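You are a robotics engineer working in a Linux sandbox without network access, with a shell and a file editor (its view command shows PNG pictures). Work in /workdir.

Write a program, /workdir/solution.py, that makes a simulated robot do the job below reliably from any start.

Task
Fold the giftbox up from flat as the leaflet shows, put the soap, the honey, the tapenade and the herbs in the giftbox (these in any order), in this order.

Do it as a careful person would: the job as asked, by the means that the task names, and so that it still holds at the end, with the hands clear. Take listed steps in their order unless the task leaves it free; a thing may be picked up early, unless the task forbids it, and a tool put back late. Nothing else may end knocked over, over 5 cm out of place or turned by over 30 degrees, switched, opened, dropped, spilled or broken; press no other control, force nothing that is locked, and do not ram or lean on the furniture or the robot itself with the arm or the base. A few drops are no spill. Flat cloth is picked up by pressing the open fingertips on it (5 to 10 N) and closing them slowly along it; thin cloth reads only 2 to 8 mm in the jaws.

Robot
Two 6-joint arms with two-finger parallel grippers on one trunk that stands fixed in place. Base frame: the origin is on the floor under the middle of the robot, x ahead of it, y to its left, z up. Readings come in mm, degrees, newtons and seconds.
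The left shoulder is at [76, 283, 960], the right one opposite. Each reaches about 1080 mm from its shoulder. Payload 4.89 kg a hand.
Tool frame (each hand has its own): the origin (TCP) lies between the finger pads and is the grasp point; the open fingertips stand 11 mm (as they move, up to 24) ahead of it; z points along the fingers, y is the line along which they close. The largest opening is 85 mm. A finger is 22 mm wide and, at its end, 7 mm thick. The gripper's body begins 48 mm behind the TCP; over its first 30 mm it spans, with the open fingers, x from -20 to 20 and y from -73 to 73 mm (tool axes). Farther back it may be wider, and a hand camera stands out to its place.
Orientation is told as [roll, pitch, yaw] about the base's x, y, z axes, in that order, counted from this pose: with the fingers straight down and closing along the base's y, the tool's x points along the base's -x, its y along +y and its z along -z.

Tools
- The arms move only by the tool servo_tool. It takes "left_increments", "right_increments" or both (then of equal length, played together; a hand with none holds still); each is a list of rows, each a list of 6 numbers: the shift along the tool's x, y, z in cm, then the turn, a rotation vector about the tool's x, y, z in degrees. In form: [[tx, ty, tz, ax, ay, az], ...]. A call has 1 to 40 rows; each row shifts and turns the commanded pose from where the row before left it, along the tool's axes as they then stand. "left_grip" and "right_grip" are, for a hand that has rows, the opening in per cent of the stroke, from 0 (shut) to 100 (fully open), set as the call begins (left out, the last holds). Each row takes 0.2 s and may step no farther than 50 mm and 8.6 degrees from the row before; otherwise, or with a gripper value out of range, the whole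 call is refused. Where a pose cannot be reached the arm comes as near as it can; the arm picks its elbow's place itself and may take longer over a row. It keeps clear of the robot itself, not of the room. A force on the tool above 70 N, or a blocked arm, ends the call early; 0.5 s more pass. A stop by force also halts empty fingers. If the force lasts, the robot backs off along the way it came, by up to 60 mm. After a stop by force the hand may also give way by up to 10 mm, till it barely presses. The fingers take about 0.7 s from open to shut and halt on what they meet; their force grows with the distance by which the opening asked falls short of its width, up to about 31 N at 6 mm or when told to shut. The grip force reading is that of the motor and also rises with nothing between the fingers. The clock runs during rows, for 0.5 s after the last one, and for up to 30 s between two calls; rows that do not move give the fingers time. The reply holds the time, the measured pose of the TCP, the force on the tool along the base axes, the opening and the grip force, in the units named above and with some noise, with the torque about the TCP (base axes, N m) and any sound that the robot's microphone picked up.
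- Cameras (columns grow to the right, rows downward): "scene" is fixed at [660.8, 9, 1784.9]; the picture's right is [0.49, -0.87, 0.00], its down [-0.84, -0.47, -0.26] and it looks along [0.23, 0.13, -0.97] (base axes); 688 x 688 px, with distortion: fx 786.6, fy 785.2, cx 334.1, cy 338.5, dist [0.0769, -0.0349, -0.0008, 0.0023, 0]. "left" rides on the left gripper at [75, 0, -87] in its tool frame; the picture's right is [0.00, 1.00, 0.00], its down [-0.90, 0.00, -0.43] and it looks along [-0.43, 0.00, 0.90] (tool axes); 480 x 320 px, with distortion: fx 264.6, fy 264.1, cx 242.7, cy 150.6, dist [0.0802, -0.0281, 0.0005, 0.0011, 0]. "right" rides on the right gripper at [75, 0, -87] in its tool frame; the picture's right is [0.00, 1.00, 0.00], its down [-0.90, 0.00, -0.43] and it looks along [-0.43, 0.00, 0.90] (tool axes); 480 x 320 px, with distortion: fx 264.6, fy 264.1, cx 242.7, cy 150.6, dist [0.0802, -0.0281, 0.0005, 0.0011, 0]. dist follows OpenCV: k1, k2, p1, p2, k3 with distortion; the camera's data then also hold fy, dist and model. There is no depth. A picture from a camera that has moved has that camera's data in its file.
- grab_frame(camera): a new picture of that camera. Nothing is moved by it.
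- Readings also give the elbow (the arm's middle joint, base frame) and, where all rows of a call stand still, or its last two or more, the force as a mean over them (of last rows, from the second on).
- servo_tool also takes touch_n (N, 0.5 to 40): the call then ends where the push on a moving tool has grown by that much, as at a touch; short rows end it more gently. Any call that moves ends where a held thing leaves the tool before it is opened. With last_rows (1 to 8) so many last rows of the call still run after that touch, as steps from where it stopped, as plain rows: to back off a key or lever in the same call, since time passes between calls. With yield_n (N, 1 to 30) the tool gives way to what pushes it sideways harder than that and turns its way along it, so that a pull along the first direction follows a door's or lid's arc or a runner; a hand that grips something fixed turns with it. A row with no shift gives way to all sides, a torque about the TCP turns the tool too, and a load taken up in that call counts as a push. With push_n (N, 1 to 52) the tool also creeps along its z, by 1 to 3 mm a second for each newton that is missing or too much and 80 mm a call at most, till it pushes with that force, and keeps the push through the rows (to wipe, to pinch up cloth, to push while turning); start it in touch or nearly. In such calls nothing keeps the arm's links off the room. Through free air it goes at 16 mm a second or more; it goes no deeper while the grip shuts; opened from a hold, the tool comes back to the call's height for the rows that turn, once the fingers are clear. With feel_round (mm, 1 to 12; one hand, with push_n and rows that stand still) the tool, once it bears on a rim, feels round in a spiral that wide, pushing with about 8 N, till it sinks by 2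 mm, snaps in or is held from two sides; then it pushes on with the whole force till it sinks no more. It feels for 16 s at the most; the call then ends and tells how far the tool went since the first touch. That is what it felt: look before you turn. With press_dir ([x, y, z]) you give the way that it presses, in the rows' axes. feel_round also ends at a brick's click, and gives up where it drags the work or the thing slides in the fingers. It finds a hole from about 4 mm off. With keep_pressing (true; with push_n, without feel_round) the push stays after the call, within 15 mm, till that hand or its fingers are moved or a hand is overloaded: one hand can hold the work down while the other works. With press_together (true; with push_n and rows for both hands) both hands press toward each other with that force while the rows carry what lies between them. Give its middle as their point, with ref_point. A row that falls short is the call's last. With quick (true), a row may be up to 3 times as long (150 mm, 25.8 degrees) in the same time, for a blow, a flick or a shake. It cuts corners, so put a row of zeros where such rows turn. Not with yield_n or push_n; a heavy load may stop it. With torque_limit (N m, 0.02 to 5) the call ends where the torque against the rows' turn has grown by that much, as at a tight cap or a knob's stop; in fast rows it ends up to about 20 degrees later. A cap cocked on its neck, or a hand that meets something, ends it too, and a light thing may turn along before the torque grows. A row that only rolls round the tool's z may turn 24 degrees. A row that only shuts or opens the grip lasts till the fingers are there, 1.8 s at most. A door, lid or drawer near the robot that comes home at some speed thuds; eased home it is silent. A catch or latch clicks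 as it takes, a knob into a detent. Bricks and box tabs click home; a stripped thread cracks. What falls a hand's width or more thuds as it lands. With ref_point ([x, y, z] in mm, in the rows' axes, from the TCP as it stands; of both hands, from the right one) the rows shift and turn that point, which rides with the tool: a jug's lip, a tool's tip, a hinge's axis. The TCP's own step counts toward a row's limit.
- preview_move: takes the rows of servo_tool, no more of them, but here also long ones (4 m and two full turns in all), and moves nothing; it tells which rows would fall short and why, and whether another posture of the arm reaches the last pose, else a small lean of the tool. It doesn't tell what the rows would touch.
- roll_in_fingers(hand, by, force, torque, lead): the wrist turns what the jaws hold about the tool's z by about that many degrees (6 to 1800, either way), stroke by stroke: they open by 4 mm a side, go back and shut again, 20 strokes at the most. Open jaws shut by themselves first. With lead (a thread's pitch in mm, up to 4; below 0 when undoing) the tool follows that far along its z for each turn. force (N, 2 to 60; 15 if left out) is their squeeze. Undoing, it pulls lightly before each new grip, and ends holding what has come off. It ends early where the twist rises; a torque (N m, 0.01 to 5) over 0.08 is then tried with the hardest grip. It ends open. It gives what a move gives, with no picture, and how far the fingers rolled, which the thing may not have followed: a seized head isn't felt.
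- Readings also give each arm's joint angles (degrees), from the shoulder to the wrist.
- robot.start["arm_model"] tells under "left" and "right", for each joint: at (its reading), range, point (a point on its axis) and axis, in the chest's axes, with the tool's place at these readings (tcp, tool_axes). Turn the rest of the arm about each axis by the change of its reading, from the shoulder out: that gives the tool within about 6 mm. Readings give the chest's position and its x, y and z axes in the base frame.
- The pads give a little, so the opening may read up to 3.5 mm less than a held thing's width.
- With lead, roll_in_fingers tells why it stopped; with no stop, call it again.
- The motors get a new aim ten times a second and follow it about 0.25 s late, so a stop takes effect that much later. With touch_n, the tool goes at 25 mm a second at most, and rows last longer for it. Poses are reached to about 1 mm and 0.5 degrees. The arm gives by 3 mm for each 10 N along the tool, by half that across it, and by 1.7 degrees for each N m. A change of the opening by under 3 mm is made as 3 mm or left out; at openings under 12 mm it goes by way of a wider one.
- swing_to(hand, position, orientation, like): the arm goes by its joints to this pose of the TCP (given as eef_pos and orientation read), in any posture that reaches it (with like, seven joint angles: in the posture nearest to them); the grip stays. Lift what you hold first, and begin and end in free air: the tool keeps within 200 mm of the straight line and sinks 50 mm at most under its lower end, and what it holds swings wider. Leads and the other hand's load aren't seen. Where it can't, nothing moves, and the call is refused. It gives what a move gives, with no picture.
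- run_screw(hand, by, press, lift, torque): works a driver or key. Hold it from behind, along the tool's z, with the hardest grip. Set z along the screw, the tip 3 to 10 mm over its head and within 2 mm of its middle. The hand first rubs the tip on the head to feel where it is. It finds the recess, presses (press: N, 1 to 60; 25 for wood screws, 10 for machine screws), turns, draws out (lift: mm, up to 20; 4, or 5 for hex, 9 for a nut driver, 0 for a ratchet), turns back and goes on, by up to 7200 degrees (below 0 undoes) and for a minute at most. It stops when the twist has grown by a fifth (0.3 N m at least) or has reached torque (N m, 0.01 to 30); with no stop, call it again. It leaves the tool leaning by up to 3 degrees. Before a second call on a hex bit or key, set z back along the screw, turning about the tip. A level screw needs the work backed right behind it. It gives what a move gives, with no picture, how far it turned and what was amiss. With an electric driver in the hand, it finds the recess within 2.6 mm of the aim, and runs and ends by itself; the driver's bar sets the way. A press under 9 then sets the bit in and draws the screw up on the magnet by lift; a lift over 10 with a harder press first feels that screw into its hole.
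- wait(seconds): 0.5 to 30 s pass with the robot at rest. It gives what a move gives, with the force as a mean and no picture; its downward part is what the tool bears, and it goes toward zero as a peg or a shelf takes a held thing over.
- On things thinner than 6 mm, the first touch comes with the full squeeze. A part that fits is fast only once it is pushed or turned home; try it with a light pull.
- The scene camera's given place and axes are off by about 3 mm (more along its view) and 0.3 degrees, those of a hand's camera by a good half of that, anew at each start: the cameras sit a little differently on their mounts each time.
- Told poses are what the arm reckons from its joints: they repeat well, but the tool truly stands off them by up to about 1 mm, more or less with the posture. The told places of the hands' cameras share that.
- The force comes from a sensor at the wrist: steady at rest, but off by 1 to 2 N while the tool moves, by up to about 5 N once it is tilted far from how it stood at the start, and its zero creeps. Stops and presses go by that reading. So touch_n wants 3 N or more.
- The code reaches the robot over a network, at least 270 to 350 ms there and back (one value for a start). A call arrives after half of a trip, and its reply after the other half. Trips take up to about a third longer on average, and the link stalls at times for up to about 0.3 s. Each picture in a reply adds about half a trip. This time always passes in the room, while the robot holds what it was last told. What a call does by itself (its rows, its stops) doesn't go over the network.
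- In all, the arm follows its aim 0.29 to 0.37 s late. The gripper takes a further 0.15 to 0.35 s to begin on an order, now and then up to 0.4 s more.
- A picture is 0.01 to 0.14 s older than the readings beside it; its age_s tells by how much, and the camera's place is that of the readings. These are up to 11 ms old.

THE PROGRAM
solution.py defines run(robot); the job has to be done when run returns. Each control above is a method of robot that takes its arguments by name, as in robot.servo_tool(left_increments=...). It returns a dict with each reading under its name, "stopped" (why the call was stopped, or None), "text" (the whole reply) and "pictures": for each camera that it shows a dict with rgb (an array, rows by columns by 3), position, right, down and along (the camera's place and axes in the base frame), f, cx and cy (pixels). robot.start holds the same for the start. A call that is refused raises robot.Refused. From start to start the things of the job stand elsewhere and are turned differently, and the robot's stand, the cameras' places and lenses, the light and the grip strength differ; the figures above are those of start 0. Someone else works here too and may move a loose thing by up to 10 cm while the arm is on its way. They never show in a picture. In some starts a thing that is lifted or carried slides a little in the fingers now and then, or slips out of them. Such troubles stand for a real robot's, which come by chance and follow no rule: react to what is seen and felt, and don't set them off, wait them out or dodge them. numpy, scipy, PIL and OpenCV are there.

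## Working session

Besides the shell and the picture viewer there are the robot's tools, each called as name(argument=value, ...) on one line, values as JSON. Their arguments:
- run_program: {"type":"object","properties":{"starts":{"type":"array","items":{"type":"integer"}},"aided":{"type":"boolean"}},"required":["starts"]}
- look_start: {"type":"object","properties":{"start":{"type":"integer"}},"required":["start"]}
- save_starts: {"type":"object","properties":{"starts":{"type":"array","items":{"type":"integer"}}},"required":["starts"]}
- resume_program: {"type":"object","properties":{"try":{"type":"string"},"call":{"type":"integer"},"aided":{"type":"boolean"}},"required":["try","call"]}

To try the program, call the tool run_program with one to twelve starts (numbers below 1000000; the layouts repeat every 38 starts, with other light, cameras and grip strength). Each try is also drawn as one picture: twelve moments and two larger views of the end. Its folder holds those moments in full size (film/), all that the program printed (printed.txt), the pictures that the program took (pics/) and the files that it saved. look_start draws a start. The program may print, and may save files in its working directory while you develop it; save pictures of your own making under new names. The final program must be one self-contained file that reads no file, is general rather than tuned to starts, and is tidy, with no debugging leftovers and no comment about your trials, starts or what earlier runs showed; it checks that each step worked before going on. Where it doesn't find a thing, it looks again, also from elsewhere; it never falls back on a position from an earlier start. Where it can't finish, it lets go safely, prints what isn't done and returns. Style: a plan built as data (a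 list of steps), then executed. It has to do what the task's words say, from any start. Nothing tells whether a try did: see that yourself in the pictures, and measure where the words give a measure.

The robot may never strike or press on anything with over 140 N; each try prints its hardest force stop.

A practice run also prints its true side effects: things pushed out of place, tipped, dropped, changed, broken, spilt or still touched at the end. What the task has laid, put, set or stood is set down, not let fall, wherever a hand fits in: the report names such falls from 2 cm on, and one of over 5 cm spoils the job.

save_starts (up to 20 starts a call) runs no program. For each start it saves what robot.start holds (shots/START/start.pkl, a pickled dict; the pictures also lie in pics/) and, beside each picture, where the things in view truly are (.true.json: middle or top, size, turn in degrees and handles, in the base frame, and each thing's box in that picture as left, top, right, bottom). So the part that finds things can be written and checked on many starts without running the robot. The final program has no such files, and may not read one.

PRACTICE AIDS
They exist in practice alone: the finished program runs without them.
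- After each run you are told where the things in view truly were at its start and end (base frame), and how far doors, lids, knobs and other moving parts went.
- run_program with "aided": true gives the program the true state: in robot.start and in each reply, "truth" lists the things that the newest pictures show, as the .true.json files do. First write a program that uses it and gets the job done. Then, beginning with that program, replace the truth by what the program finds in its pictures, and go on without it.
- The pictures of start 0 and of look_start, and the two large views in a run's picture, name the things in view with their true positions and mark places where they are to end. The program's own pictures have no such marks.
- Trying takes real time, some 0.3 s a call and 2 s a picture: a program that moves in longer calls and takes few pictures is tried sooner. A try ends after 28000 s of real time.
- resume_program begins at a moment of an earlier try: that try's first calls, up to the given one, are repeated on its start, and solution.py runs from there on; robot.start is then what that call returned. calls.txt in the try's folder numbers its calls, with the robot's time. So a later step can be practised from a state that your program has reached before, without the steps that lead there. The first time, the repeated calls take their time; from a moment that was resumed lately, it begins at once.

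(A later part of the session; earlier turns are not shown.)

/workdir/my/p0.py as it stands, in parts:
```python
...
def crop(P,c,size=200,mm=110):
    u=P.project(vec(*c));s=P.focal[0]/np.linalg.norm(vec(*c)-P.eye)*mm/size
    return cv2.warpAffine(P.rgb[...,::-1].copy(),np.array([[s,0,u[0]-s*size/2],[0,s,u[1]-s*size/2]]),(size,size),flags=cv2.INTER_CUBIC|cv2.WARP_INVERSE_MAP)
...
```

run_program(starts=[4565,4606,4646,4686,4726,4765,4805,4844])

```text
start 4565: the program ran to its end; ended at 710 s after 322 calls; force stops 0; side effects: none; picture: runs/073_start4565/film.png
truly, at the start (base frame, mm): giftbox middle [722.0, 27.0, 766.0], turned 103.0 degrees; soap middle [892.0, 220.0, 786.0], turned -83.0 degrees; giftbox inside top [718.0, 26.0, 767.0], turned 103.0 degrees; honey middle [907.0, 329.0, 796.0], turned -98.0 degrees; tapenade middle [934.0, -143.0, 796.0], turned -94.0 degrees; herbs middle [942.0, -33.0, 798.0], turned -94.0 degrees; giftbox right inner wall middle [687.0, 185.0, 766.0], turned to 0.0 degrees (shut 90.0, open 0.0); giftbox right wall top middle [692.0, 161.0, 766.0], turned to 0.0 degrees (shut 90.0, open 0.0); giftbox right back ear middle [617.0, 122.0, 766.0], turned to 0.0 degrees (shut 90.0, open 0.0); giftbox right outer wall middle [697.0, 137.0, 766.0], turned to 0.0 degrees (shut 90.0, open 0.0); giftbox right front ear middle [776.0, 157.0, 766.0], turned to 0.0 degrees (shut 90.0, open 0.0); giftbox left back ear middle [667.0, -103.0, 766.0], turned to 0.0 degrees (shut 90.0, open 0.0); giftbox back wall middle [641.0, 9.0, 766.0], turned to -0.0 degrees (shut 90.0, open 0.0); giftbox left outer wall middle [746.0, -83.0, 766.0], turned to 0.0 degrees (shut 90.0, open 0.0); giftbox left wall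 top middle [752.0, -107.0, 766.0], turned to 0.0 degrees (shut 90.0, open 0.0); giftbox left inner wall middle [757.0, -130.0, 766.0], turned to 0.0 degrees (shut 90.0, open 0.0)
truly, at the end (base frame, mm): giftbox middle [689.0, 49.0, 766.0], turned -91.0 degrees; soap middle [714.0, 76.0, 780.0], turned -91.0 degrees; giftbox inside top [693.0, 49.0, 767.0], turned -91.0 degrees; honey middle [713.0, 4.0, 790.0], turned -98.0 degrees; tapenade middle [660.0, 4.0, 790.0], turned -95.0 degrees; herbs middle [663.0, 85.0, 792.0], turned -95.0 degrees; giftbox right wall top middle [687.0, -40.0, 810.0], turned to 88.6 degrees (shut 90.0, open 0.0); giftbox left wall top middle [691.0, 138.0, 810.0], turned to 88.5 degrees (shut 90.0, open 0.0); giftbox right outer wall middle [687.0, -42.0, 788.0], turned to 89.4 degrees (shut 90.0, open 0.0); giftbox left outer wall middle [691.0, 140.0, 788.0], turned to 89.4 degrees (shut 90.0, open 0.0); giftbox right inner wall middle [688.0, -37.0, 788.0], turned to 90.4 degrees (shut 90.0, open 0.0); giftbox front wall middle [628.0, 50.0, 788.0], turned to 90.4 degrees (shut 90.0, open 0.0); gift tray middle [899.0, 270.0, 771.0], turned -98.0 degrees; giftbox back wall middle [750.0, 48.0, 788.0], turned to 90.0 degrees (shut 90.0, open 0.0)
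truly, parts that move: giftbox right inner wall turns from 90 (shut) to 0 (open) degrees: 0 at the start, 0 to 106.3 on the way, 90.4 at the end; giftbox right wall top turns from 90 (shut) to 0 (open) degrees: 0 at the start, 0 to 103.9 on the way, 88.6 at the end; giftbox right back ear turns from 90 (shut) to 0 (open) degrees: 0 at the start, -11.1 to 157.5 on the way, 89.5 at the end; giftbox right outer wall turns from 90 (shut) to 0 (open) degrees: 0 at the start, 0 to 90.6 on the way, 89.4 at the end; giftbox right front ear turns from 90 (shut) to 0 (open) degrees: 0 at the start, -10.1 to 161.3 on the way, 89.5 at the end; giftbox left back ear turns from 90 (shut) to 0 (open) degrees: 0 at the start, -11.1 to 154.7 on the way, 89.5 at the end; giftbox back wall turns from 90 (shut) to 0 (open) degrees: -0 at the start, -0 to 143.2 on the way, 90 at the end; giftbox left outer wall turns from 90 (shut) to 0 (open) degrees: 0 at the start, 0 to 90.1 on the way, 89.4 at the end
The job is done.

start 4606: the program ran to its end; ended at 754 s after 337 calls; force stops 0; side effects: none; picture: runs/073_start4606/film.png
truly, at the start (base frame, mm): giftbox middle [778.0, 27.0, 766.0], turned 113.0 degrees; soap middle [993.0, 158.0, 786.0], turned -76.0 degrees; giftbox inside top [774.0, 25.0, 767.0], turned 113.0 degrees; honey middle [995.0, 268.0, 796.0], turned -91.0 degrees; tapenade middle [946.0, -188.0, 796.0], turned -102.0 degrees; herbs middle [969.0, -80.0, 798.0], turned -102.0 degrees; giftbox right inner wall middle [715.0, 176.0, 766.0], turned to 0.0 degrees (shut 90.0, open 0.0); giftbox right wall top middle [724.0, 154.0, 766.0], turned to 0.0 degrees (shut 90.0, open 0.0); giftbox right outer wall middle [734.0, 131.0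, 766.0], turned to 0.0 degrees (shut 90.0, open 0.0); giftbox right front ear middle [808.0, 164.0, 766.0], turned to 0.0 degrees (shut 90.0, open 0.0); giftbox right back ear middle [658.0, 101.0, 766.0], turned to 0.0 degrees (shut 90.0, open 0.0); giftbox left back ear middle [747.0, -111.0, 766.0], turned to 0.0 degrees (shut 90.0, open 0.0); giftbox back wall middle [701.0, -5.0, 766.0], turned to -0.0 degrees (shut 90.0, open 0.0)
truly, at the end (base frame, mm): giftbox middle [740.0, 49.0, 766.0], turned -91.0 degrees; soap middle [763.0, 76.0, 780.0], turned -91.0 degrees; giftbox inside top [744.0, 49.0, 767.0], turned -91.0 degrees; honey middle [764.0, 6.0, 790.0], turned -91.0 degrees; tapenade middle [711.0, 5.0, 790.0], turned -102.0 degrees; herbs middle [713.0, 89.0, 792.0], turned -102.0 degrees; giftbox right wall top middle [739.0, -39.0, 810.0], turned to 88.7 degrees (shut 90.0, open 0.0); giftbox left wall top middle [741.0, 138.0, 810.0], turned to 89.2 degrees (shut 90.0, open 0.0); giftbox right outer wall middle [739.0, -42.0, 788.0], turned to 89.4 degrees (shut 90.0, open 0.0); giftbox left outer wall middle [741.0, 141.0, 788.0], turned to 89.4 degrees (shut 90.0, open 0.0); giftbox right inner wall middle [739.0, -36.0, 788.0], turned to 90.4 degrees (shut 90.0, open 0.0); giftbox front wall middle [679.0, 50.0, 788.0], turned to 90.3 degrees (shut 90.0, open 0.0)
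truly, parts that move: giftbox right inner wall turns from 90 (shut) to 0 (open) degrees: 0 at the start, 0 to 97.5 on the way, 90.4 at the end; giftbox right wall top turns from 90 (shut) to 0 (open) degrees: 0 at the start, 0 to 103.5 on the way, 88.7 at the end; giftbox right outer wall turns from 90 (shut) to 0 (open) degrees: 0 at the start, 0 to 90.6 on the way, 89.4 at the end; giftbox right front ear turns from 90 (shut) to 0 (open) degrees: 0 at the start, -12.9 to 160.9 on the way, 89.5 at the end; giftbox right back ear turns from 90 (shut) to 0 (open) degrees: 0 at the start, -13.2 to 157 on the way, 89.5 at the end; giftbox left back ear turns from 90 (shut) to 0 (open) degrees: 0 at the start, -13.2 to 155.5 on the way, 89.5 at the end; giftbox back wall turns from 90 (shut) to 0 (open) degrees: -0 at the start, -0 to 144.1 on the way, 89.4 at the end; giftbox left inner wall turns from 90 (shut) to 0 (open) degrees: 0 at the start, 0 to 105.8 on the way, 90.6 at the end
The job is done.

start 4646: the program ran to its end; ended at 736 s after 331 calls; force stops 0; side effects: none; picture: runs/073_start4646/film.png
truly, at the start (base frame, mm): giftbox middle [819.0, 107.0, 766.0], turned -105.0 degrees; soap middle [996.0, 164.0, 786.0], turned -74.0 degrees; giftbox inside top [823.0, 106.0, 767.0], turned -105.0 degrees; honey middle [995.0, 274.0, 796.0], turned -89.0 degrees; tapenade middle [986.0, -192.0, 796.0], turned -91.0 degrees; herbs middle [988.0, -82.0, 798.0], turned -91.0 degrees; giftbox right inner wall middle [778.0, -49.0, 766.0], turned to 0.0 degrees (shut 90.0, open 0.0); giftbox right wall top middle [784.0, -26.0, 766.0], turned to 0.0 degrees (shut 90.0, open 0.0); giftbox left front ear middle [769.0, 239.0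, 766.0], turned to 0.0 degrees (shut 90.0, open 0.0); giftbox right front ear middle [711.0, 16.0, 766.0], turned to 0.0 degrees (shut 90.0, open 0.0); giftbox right outer wall middle [790.0, -2.0, 766.0], turned to 0.0 degrees (shut 90.0, open 0.0); giftbox front wall middle [739.0, 128.0, 766.0], turned to 0.0 degrees (shut 90.0, open 0.0); giftbox right back ear middle [869.0, -25.0, 766.0], turned to 0.0 degrees (shut 90.0, open 0.0); giftbox left outer wall middle [848.0, 216.0, 766.0], turned to 0.0 degrees (shut 90.0, open 0.0); giftbox left wall top middle [854.0, 240.0, 766.0], turned to 0.0 degrees (shut 90.0, open 0.0); giftbox left inner wall middle [860.0, 263.0, 766.0], turned to 0.0 degrees (shut 90.0, open 0.0)
truly, at the end (base frame, mm): giftbox middle [740.0, 49.0, 766.0], turned 90.0 degrees; soap middle [768.0, 75.0, 780.0], turned -91.0 degrees; giftbox inside top [736.0, 49.0, 767.0], turned 90.0 degrees; honey middle [766.0, 4.0, 790.0], turned -90.0 degrees; tapenade middle [710.0, 5.0, 790.0], turned -92.0 degrees; herbs middle [712.0, 85.0, 792.0], turned -92.0 degrees; giftbox left wall top middle [739.0, -39.0, 810.0], turned to 88.6 degrees (shut 90.0, open 0.0); giftbox right wall top middle [740.0, 138.0, 810.0], turned to 88.5 degrees (shut 90.0, open 0.0); giftbox left outer wall middle [739.0, -42.0, 788.0], turned to 89.4 degrees (shut 90.0, open 0.0); giftbox right outer wall middle [741.0, 140.0, 788.0], turned to 89.4 degrees (shut 90.0, open 0.0); giftbox left inner wall middle [739.0, -37.0, 788.0], turned to 90.5 degrees (shut 90.0, open 0.0); giftbox right inner wall middle [740.0, 135.0, 788.0], turned to 90.6 degrees (shut 90.0, open 0.0); giftbox back wall middle [679.0, 50.0, 788.0], turned to 90.6 degrees (shut 90.0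, open 0.0)
truly, parts that move: giftbox right inner wall turns from 90 (shut) to 0 (open) degrees: 0 at the start, 0 to 105.1 on the way, 90.6 at the end; giftbox right wall top turns from 90 (shut) to 0 (open) degrees: 0 at the start, 0 to 103.1 on the way, 88.5 at the end; giftbox left front ear turns from 90 (shut) to 0 (open) degrees: 0 at the start, -10.4 to 157.7 on the way, 89.5 at the end; giftbox right front ear turns from 90 (shut) to 0 (open) degrees: 0 at the start, -10.4 to 156.5 on the way, 89.5 at the end; giftbox right outer wall turns from 90 (shut) to 0 (open) degrees: 0 at the start, 0 to 90 on the way, 89.4 at the end; giftbox front wall turns from 90 (shut) to 0 (open) degrees: 0 at the start, 0 to 142.8 on the way, 89.9 at the end; giftbox right back ear turns from 90 (shut) to 0 (open) degrees: 0 at the start, -10.4 to 157.3 on the way, 89.5 at the end; giftbox left outer wall turns from 90 (shut) to 0 (open) degrees: 0 at the start, 0 to 90.6 on the way, 89.4 at the end
The job is done.

start 4686: the program ran to its end; ended at 728 s after 331 calls; force stops 0; side effects: none; picture: runs/073_start4686/film.png
truly, at the start (base frame, mm): giftbox middle [780.0, 24.0, 766.0], turned -113.0 degrees; soap middle [993.0, 158.0, 786.0], turned -76.0 degrees; giftbox inside top [784.0, 23.0, 767.0], turned -113.0 degrees; honey middle [995.0, 268.0, 796.0], turned -91.0 degrees; tapenade middle [979.0, -192.0, 796.0], turned -98.0 degrees; herbs middle [994.0, -83.0, 798.0], turned -98.0 degrees; giftbox left front ear middle [750.0, 162.0, 766.0], turned to 0.0 degrees (shut 90.0, open 0.0); giftbox left inner wall middle [844.0, 172.0, 766.0], turned to 0.0 degrees (shut 90.0, open 0.0); giftbox left wall top middle [834.0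, 150.0, 766.0], turned to 0.0 degrees (shut 90.0, open 0.0); giftbox front wall middle [704.0, 57.0, 766.0], turned to 0.0 degrees (shut 90.0, open 0.0); giftbox right front ear middle [660.0, -49.0, 766.0], turned to 0.0 degrees (shut 90.0, open 0.0); giftbox left outer wall middle [825.0, 128.0, 766.0], turned to 0.0 degrees (shut 90.0, open 0.0); giftbox right inner wall middle [716.0, -124.0, 766.0], turned to 0.0 degrees (shut 90.0, open 0.0); giftbox right wall top middle [726.0, -102.0, 766.0], turned to 0.0 degrees (shut 90.0, open 0.0); giftbox right outer wall middle [735.0, -80.0, 766.0], turned to 0.0 degrees (shut 90.0, open 0.0); giftbox right back ear middle [810.0, -114.0, 766.0], turned to 0.0 degrees (shut 90.0, open 0.0)
truly, at the end (base frame, mm): giftbox middle [738.0, 47.0, 766.0], turned 89.0 degrees; soap middle [763.0, 72.0, 780.0], turned -92.0 degrees; giftbox inside top [734.0, 47.0, 767.0], turned 89.0 degrees; honey middle [763.0, 2.0, 790.0], turned -92.0 degrees; tapenade middle [709.0, 5.0, 790.0], turned -99.0 degrees; herbs middle [711.0, 84.0, 792.0], turned -99.0 degrees; giftbox left wall top middle [736.0, -42.0, 810.0], turned to 88.9 degrees (shut 90.0, open 0.0); giftbox right wall top middle [741.0, 136.0, 810.0], turned to 88.5 degrees (shut 90.0, open 0.0); giftbox left outer wall middle [736.0, -44.0, 788.0], turned to 89.4 degrees (shut 90.0, open 0.0); giftbox left inner wall middle [736.0, -39.0, 788.0], turned to 90.1 degrees (shut 90.0, open 0.0); giftbox right outer wall middle [741.0, 138.0, 788.0], turned to 89.4 degrees (shut 90.0, open 0.0); giftbox right inner wall middle [740.0, 133.0, 788.0], turned to 90.6 degrees (shut 90.0, open 0.0); giftbox back wall middle [677.0, 49.0, 788.0], turned to 90.1 degrees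 (shut 90.0, open 0.0)
truly, parts that move: giftbox left front ear turns from 90 (shut) to 0 (open) degrees: 0 at the start, -12.1 to 158 on the way, 89.5 at the end; giftbox left inner wall turns from 90 (shut) to 0 (open) degrees: 0 at the start, 0 to 100.5 on the way, 90.1 at the end; giftbox left wall top turns from 90 (shut) to 0 (open) degrees: 0 at the start, 0 to 103.8 on the way, 88.9 at the end; giftbox front wall turns from 90 (shut) to 0 (open) degrees: 0 at the start, 0 to 143.7 on the way, 90.2 at the end; giftbox right front ear turns from 90 (shut) to 0 (open) degrees: 0 at the start, -12.1 to 157 on the way, 89.5 at the end; giftbox left outer wall turns from 90 (shut) to 0 (open) degrees: 0 at the start, 0 to 90.6 on the way, 89.4 at the end; giftbox right inner wall turns from 90 (shut) to 0 (open) degrees: 0 at the start, 0 to 105.8 on the way, 90.6 at the end; giftbox right wall top turns from 90 (shut) to 0 (open) degrees: 0 at the start, 0 to 103.1 on the way, 88.5 at the end
The job is done.

start 4726: the program ran to its end; ended at 695 s after 318 calls; force stops 0; side effects: none; picture: runs/073_start4726/film.png
truly, at the start (base frame, mm): giftbox middle [796.0, 95.0, 766.0], turned -98.0 degrees; soap middle [993.0, 158.0, 786.0], turned -76.0 degrees; giftbox inside top [800.0, 94.0, 767.0], turned -98.0 degrees; honey middle [995.0, 268.0, 796.0], turned -91.0 degrees; tapenade middle [986.0, -192.0, 796.0], turned -91.0 degrees; herbs middle [988.0, -82.0, 798.0], turned -91.0 degrees; giftbox left front ear middle [731.0, 219.0, 766.0], turned to 0.0 degrees (shut 90.0, open 0.0); giftbox front wall middle [714.0, 106.0, 766.0], turned to 0.0 degrees (shut 90.0, open 0.0); giftbox right front ear middle [700.0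, -8.0, 766.0], turned to 0.0 degrees (shut 90.0, open 0.0)
truly, at the end (base frame, mm): giftbox middle [739.0, 49.0, 766.0], turned 90.0 degrees; soap middle [764.0, 76.0, 780.0], turned -90.0 degrees; giftbox inside top [735.0, 49.0, 767.0], turned 90.0 degrees; honey middle [766.0, 5.0, 790.0], turned -92.0 degrees; tapenade middle [709.0, 5.0, 790.0], turned -91.0 degrees; herbs middle [713.0, 84.0, 792.0], turned -91.0 degrees; giftbox left wall top middle [738.0, -39.0, 810.0], turned to 88.2 degrees (shut 90.0, open 0.0); giftbox right wall top middle [740.0, 138.0, 810.0], turned to 88.5 degrees (shut 90.0, open 0.0); giftbox left outer wall middle [738.0, -42.0, 788.0], turned to 89.4 degrees (shut 90.0, open 0.0); giftbox right outer wall middle [740.0, 141.0, 788.0], turned to 89.4 degrees (shut 90.0, open 0.0); giftbox left inner wall middle [738.0, -36.0, 788.0], turned to 90.9 degrees (shut 90.0, open 0.0); giftbox right inner wall middle [740.0, 135.0, 788.0], turned to 90.6 degrees (shut 90.0, open 0.0); giftbox back wall middle [678.0, 50.0, 788.0], turned to 90.6 degrees (shut 90.0, open 0.0)
truly, parts that move: giftbox left front ear turns from 90 (shut) to 0 (open) degrees: 0 at the start, -10 to 156 on the way, 89.5 at the end; giftbox front wall turns from 90 (shut) to 0 (open) degrees: 0 at the start, 0 to 142.6 on the way, 90.1 at the end; giftbox right front ear turns from 90 (shut) to 0 (open) degrees: 0 at the start, -10 to 155.8 on the way, 89.5 at the end; giftbox right inner wall turns from 90 (shut) to 0 (open) degrees: 0 at the start, 0 to 103.6 on the way, 90.6 at the end; giftbox right wall top turns from 90 (shut) to 0 (open) degrees: 0 at the start, 0 to 103.3 on the way, 88.5 at the end; giftbox right outer wall turns from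 90 (shut) to 0 (open) degrees: 0 at the start, 0 to 90 on the way, 89.4 at the end; giftbox right back ear turns from 90 (shut) to 0 (open) degrees: 0 at the start, -8.7 to 158.3 on the way, 89.5 at the end; giftbox back wall turns from 90 (shut) to 0 (open) degrees: 0 at the start, 0 to 142 on the way, 90.6 at the end
The job is done.

start 4765: the program ran to its end; ended at 710 s after 334 calls; force stops 0; side effects: none; picture: runs/073_start4765/film.png
truly, at the start (base frame, mm): giftbox middle [706.0, 57.0, 766.0], turned 68.0 degrees; soap middle [938.0, 168.0, 786.0], turned -74.0 degrees; giftbox inside top [703.0, 58.0, 767.0], turned 68.0 degrees; honey middle [937.0, 278.0, 796.0], turned -89.0 degrees; tapenade middle [936.0, -192.0, 796.0], turned -91.0 degrees; herbs middle [938.0, -82.0, 798.0], turned -91.0 degrees; giftbox left inner wall middle [646.0, -93.0, 766.0], turned to 0.0 degrees (shut 90.0, open 0.0); giftbox left wall top middle [655.0, -71.0, 766.0], turned to 0.0 degrees (shut 90.0, open 0.0); giftbox left outer wall middle [664.0, -48.0, 766.0], turned to 0.0 degrees (shut 90.0, open 0.0); giftbox left back ear middle [588.0, -19.0, 766.0], turned to 0.0 degrees (shut 90.0, open 0.0); giftbox left front ear middle [739.0, -80.0, 766.0], turned to 0.0 degrees (shut 90.0, open 0.0); giftbox right back ear middle [674.0, 194.0, 766.0], turned to 0.0 degrees (shut 90.0, open 0.0); giftbox back wall middle [629.0, 88.0, 766.0], turned to -0.0 degrees (shut 90.0, open 0.0); giftbox front wall middle [783.0, 26.0, 766.0], turned to 0.0 degrees (shut 90.0, open 0.0); giftbox right outer wall middle [749.0, 162.0, 766.0], turned to 0.0 degrees (shut 90.0, open 0.0); giftbox right wall top middle [758.0, 184.0, 766.0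], turned to 0.0 degrees (shut 90.0, open 0.0)
truly, at the end (base frame, mm): giftbox middle [692.0, 46.0, 766.0], turned -91.0 degrees; soap middle [716.0, 73.0, 780.0], turned -91.0 degrees; giftbox inside top [696.0, 46.0, 767.0], turned -91.0 degrees; honey middle [716.0, 1.0, 790.0], turned -86.0 degrees; tapenade middle [664.0, 3.0, 790.0], turned -92.0 degrees; herbs middle [665.0, 84.0, 792.0], turned -92.0 degrees; giftbox right wall top middle [691.0, -43.0, 810.0], turned to 88.0 degrees (shut 90.0, open 0.0); giftbox left wall top middle [694.0, 135.0, 810.0], turned to 88.5 degrees (shut 90.0, open 0.0); giftbox right outer wall middle [691.0, -45.0, 788.0], turned to 89.4 degrees (shut 90.0, open 0.0); giftbox right inner wall middle [691.0, -40.0, 789.0], turned to 91.1 degrees (shut 90.0, open 0.0); giftbox left outer wall middle [694.0, 137.0, 788.0], turned to 89.4 degrees (shut 90.0, open 0.0); giftbox left inner wall middle [693.0, 132.0, 788.0], turned to 90.6 degrees (shut 90.0, open 0.0); giftbox front wall middle [631.0, 47.0, 788.0], turned to 90.0 degrees (shut 90.0, open 0.0); giftbox back wall middle [753.0, 45.0, 788.0], turned to 89.4 degrees (shut 90.0, open 0.0)
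truly, parts that move: giftbox left inner wall turns from 90 (shut) to 0 (open) degrees: 0 at the start, 0 to 107.2 on the way, 90.6 at the end; giftbox left wall top turns from 90 (shut) to 0 (open) degrees: 0 at the start, 0 to 103.5 on the way, 88.5 at the end; giftbox left outer wall turns from 90 (shut) to 0 (open) degrees: 0 at the start, 0 to 90.3 on the way, 89.4 at the end; giftbox left back ear turns from 90 (shut) to 0 (open) degrees: 0 at the start, -11.2 to 154.3 on the way, 89.5 at the end; giftbox left front ear turns from 90 (shut) to 0 (open) degrees: 0 at the start, -11.9 to 159.7 on the way, 89.5 at the end; giftbox right back ear turns from 90 (shut) to 0 (open) degrees: 0 at the start, -11.2 to 157.2 on the way, 89.5 at the end; giftbox back wall turns from 90 (shut) to 0 (open) degrees: -0 at the start, -0 to 143.2 on the way, 89.4 at the end; giftbox front wall turns from 90 (shut) to 0 (open) degrees: 0 at the start, 0 to 143.5 on the way, 90 at the end
The job is done.

start 4805: the program ran to its end; ended at 746 s after 330 calls; force stops 0; side effects: none; picture: runs/073_start4805/film.png
truly, at the start (base frame, mm): giftbox middle [777.0, 144.0, 766.0], turned 94.0 degrees; soap middle [976.0, 262.0, 786.0], turned -81.0 degrees; giftbox inside top [773.0, 143.0, 767.0], turned 94.0 degrees; honey middle [987.0, 371.0, 796.0], turned -96.0 degrees; tapenade middle [986.0, -92.0, 796.0], turned -91.0 degrees; herbs middle [988.0, 18.0, 798.0], turned -91.0 degrees; giftbox right back ear middle [687.0, 252.0, 766.0], turned to 0.0 degrees (shut 90.0, open 0.0); giftbox right inner wall middle [765.0, 304.0, 766.0], turned to 0.0 degrees (shut 90.0, open 0.0); giftbox right wall top middle [767.0, 280.0, 766.0], turned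 to 0.0 degrees (shut 90.0, open 0.0); giftbox left back ear middle [705.0, 23.0, 766.0], turned to 0.0 degrees (shut 90.0, open 0.0); giftbox right outer wall middle [769.0, 256.0, 766.0], turned to 0.0 degrees (shut 90.0, open 0.0); giftbox left inner wall middle [789.0, -17.0, 766.0], turned to 0.0 degrees (shut 90.0, open 0.0); giftbox left wall top middle [788.0, 7.0, 766.0], turned to 0.0 degrees (shut 90.0, open 0.0); giftbox left outer wall middle [786.0, 31.0, 766.0], turned to 0.0 degrees (shut 90.0, open 0.0); giftbox right front ear middle [850.0, 264.0, 766.0], turned to 0.0 degrees (shut 90.0, open 0.0); giftbox back wall middle [694.0, 137.0, 766.0], turned to -0.0 degrees (shut 90.0, open 0.0)
truly, at the end (base frame, mm): giftbox middle [736.0, 47.0, 766.0], turned -91.0 degrees; soap middle [762.0, 76.0, 780.0], turned -91.0 degrees; giftbox inside top [740.0, 47.0, 767.0], turned -91.0 degrees; honey middle [761.0, 5.0, 790.0], turned -96.0 degrees; tapenade middle [708.0, 1.0, 790.0], turned -92.0 degrees; herbs middle [708.0, 85.0, 792.0], turned -96.0 degrees; giftbox right wall top middle [736.0, -42.0, 810.0], turned to 88.3 degrees (shut 90.0, open 0.0); giftbox left wall top middle [737.0, 136.0, 810.0], turned to 88.5 degrees (shut 90.0, open 0.0); giftbox right outer wall middle [736.0, -44.0, 788.0], turned to 89.4 degrees (shut 90.0, open 0.0); giftbox right inner wall middle [736.0, -39.0, 788.0], turned to 90.8 degrees (shut 90.0, open 0.0); giftbox left outer wall middle [737.0, 138.0, 788.0], turned to 89.4 degrees (shut 90.0, open 0.0); giftbox left inner wall middle [737.0, 133.0, 788.0], turned to 90.6 degrees (shut 90.0, open 0.0); giftbox front wall middle [676.0, 48.0, 788.0], turned to 90.3 degrees (shut 90.0, open 0.0)
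truly, parts that move: giftbox right back ear turns from 90 (shut) to 0 (open) degrees: 0 at the start, -12.4 to 157.9 on the way, 89.5 at the end; giftbox right inner wall turns from 90 (shut) to 0 (open) degrees: 0 at the start, 0 to 93.1 on the way, 90.8 at the end; giftbox right wall top turns from 90 (shut) to 0 (open) degrees: 0 at the start, 0 to 104.1 on the way, 88.3 at the end; giftbox left back ear turns from 90 (shut) to 0 (open) degrees: 0 at the start, -12.4 to 156.8 on the way, 89.5 at the end; giftbox right outer wall turns from 90 (shut) to 0 (open) degrees: 0 at the start, 0 to 90.6 on the way, 89.4 at the end; giftbox left inner wall turns from 90 (shut) to 0 (open) degrees: 0 at the start, 0 to 106.1 on the way, 90.6 at the end; giftbox left wall top turns from 90 (shut) to 0 (open) degrees: 0 at the start, 0 to 103.3 on the way, 88.5 at the end; giftbox left outer wall turns from 90 (shut) to 0 (open) degrees: 0 at the start, 0 to 90.2 on the way, 89.4 at the end
The job is done.

start 4844: the program ran to its end; ended at 752 s after 337 calls; force stops 0; side effects: none; picture: runs/073_start4844/film.png
truly, at the start (base frame, mm): giftbox middle [759.0, 13.0, 766.0], turned 81.0 degrees; soap middle [903.0, 224.0, 786.0], turned -75.0 degrees; giftbox inside top [755.0, 14.0, 767.0], turned 81.0 degrees; honey middle [903.0, 334.0, 796.0], turned -90.0 degrees; tapenade middle [936.0, -142.0, 796.0], turned -91.0 degrees; herbs middle [938.0, -32.0, 798.0], turned -91.0 degrees; gift tray middle [903.0, 274.0, 771.0], turned -90.0 degrees; giftbox right inner wall middle [785.0, 172.0, 766.0], turned to 0.0 degrees (shut 90.0, open 0.0); giftbox left back ear middle [659.0, -87.0, 766.0], turned to 0.0 degrees (shut 90.0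, open 0.0); giftbox right back ear middle [697.0, 140.0, 766.0], turned to 0.0 degrees (shut 90.0, open 0.0); giftbox right wall top middle [781.0, 148.0, 766.0], turned to 0.0 degrees (shut 90.0, open 0.0); giftbox left inner wall middle [732.0, -146.0, 766.0], turned to 0.0 degrees (shut 90.0, open 0.0); giftbox right outer wall middle [777.0, 124.0, 766.0], turned to 0.0 degrees (shut 90.0, open 0.0); giftbox left wall top middle [736.0, -122.0, 766.0], turned to 0.0 degrees (shut 90.0, open 0.0); giftbox left outer wall middle [740.0, -98.0, 766.0], turned to 0.0 degrees (shut 90.0, open 0.0); giftbox back wall middle [677.0, 27.0, 766.0], turned to -0.0 degrees (shut 90.0, open 0.0)
truly, at the end (base frame, mm): giftbox middle [689.0, 51.0, 766.0], turned -91.0 degrees; soap middle [714.0, 80.0, 780.0], turned -91.0 degrees; giftbox inside top [693.0, 51.0, 767.0], turned -91.0 degrees; honey middle [713.0, 7.0, 790.0], turned -90.0 degrees; tapenade middle [657.0, 7.0, 790.0], turned -92.0 degrees; herbs middle [661.0, 88.0, 792.0], turned -92.0 degrees; giftbox left wall top middle [689.0, 140.0, 810.0], turned to 88.5 degrees (shut 90.0, open 0.0); giftbox right wall top middle [688.0, -38.0, 810.0], turned to 88.5 degrees (shut 90.0, open 0.0); giftbox left outer wall middle [689.0, 142.0, 788.0], turned to 89.4 degrees (shut 90.0, open 0.0); giftbox right outer wall middle [688.0, -40.0, 788.0], turned to 89.4 degrees (shut 90.0, open 0.0); giftbox left inner wall middle [689.0, 137.0, 788.0], turned to 90.6 degrees (shut 90.0, open 0.0); giftbox right inner wall middle [688.0, -35.0, 788.0], turned to 90.5 degrees (shut 90.0, open 0.0); giftbox front wall middle [628.0, 52.0, 788.0], turned to 90.0 degrees (shut 90.0, open 0.0); gift tray middle [903.0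, 274.0, 771.0], turned -90.0 degrees; giftbox back wall middle [749.0, 51.0, 788.0], turned to 90.5 degrees (shut 90.0, open 0.0)
truly, parts that move: giftbox right inner wall turns from 90 (shut) to 0 (open) degrees: 0 at the start, 0 to 107.4 on the way, 90.5 at the end; giftbox left back ear turns from 90 (shut) to 0 (open) degrees: 0 at the start, -10.9 to 156.2 on the way, 89.5 at the end; giftbox right back ear turns from 90 (shut) to 0 (open) degrees: 0 at the start, -10.9 to 156.2 on the way, 89.5 at the end; giftbox right wall top turns from 90 (shut) to 0 (open) degrees: 0 at the start, 0 to 103.4 on the way, 88.5 at the end; giftbox left inner wall turns from 90 (shut) to 0 (open) degrees: 0 at the start, 0 to 101.3 on the way, 90.6 at the end; giftbox right outer wall turns from 90 (shut) to 0 (open) degrees: 0 at the start, 0 to 90.5 on the way, 89.4 at the end; giftbox left wall top turns from 90 (shut) to 0 (open) degrees: 0 at the start, 0 to 103.3 on the way, 88.5 at the end; giftbox left outer wall turns from 90 (shut) to 0 (open) degrees: 0 at the start, 0 to 90 on the way, 89.4 at the end
The job is done.
```

```bash
cd /workdir; cat > my/ends.py <<'E'
import sys,glob,json,numpy as np
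from PIL import Image,ImageDraw
runs=sorted(sum((glob.glob(f'/workdir/runs/{p}_*') for p in sys.argv[2:]),[]))
W=5;S=256
out=Image.new('RGB',(W*S,S*((len(runs)+W-1)//W)))
for i,r in enumerate(runs):
    p=sorted(glob.glob(r+'/pics/*.png'))[-1]
    im=Image.open(p).convert('RGB'); w,h=im.size
    im=im.crop((w//2-120,0,w//2+120,240)).resize((S,S))
    ImageDraw.Draw(im).text((3,3),r.split('/')[-1],fill=(255,255,255))
    out.paste(im,((i%W)*S,(i//W)*S))
out.save('/workdir/my/'+sys.argv[1])
E
python3 my/ends.py ends_072.png 072 073
```

```text
(no output)
```

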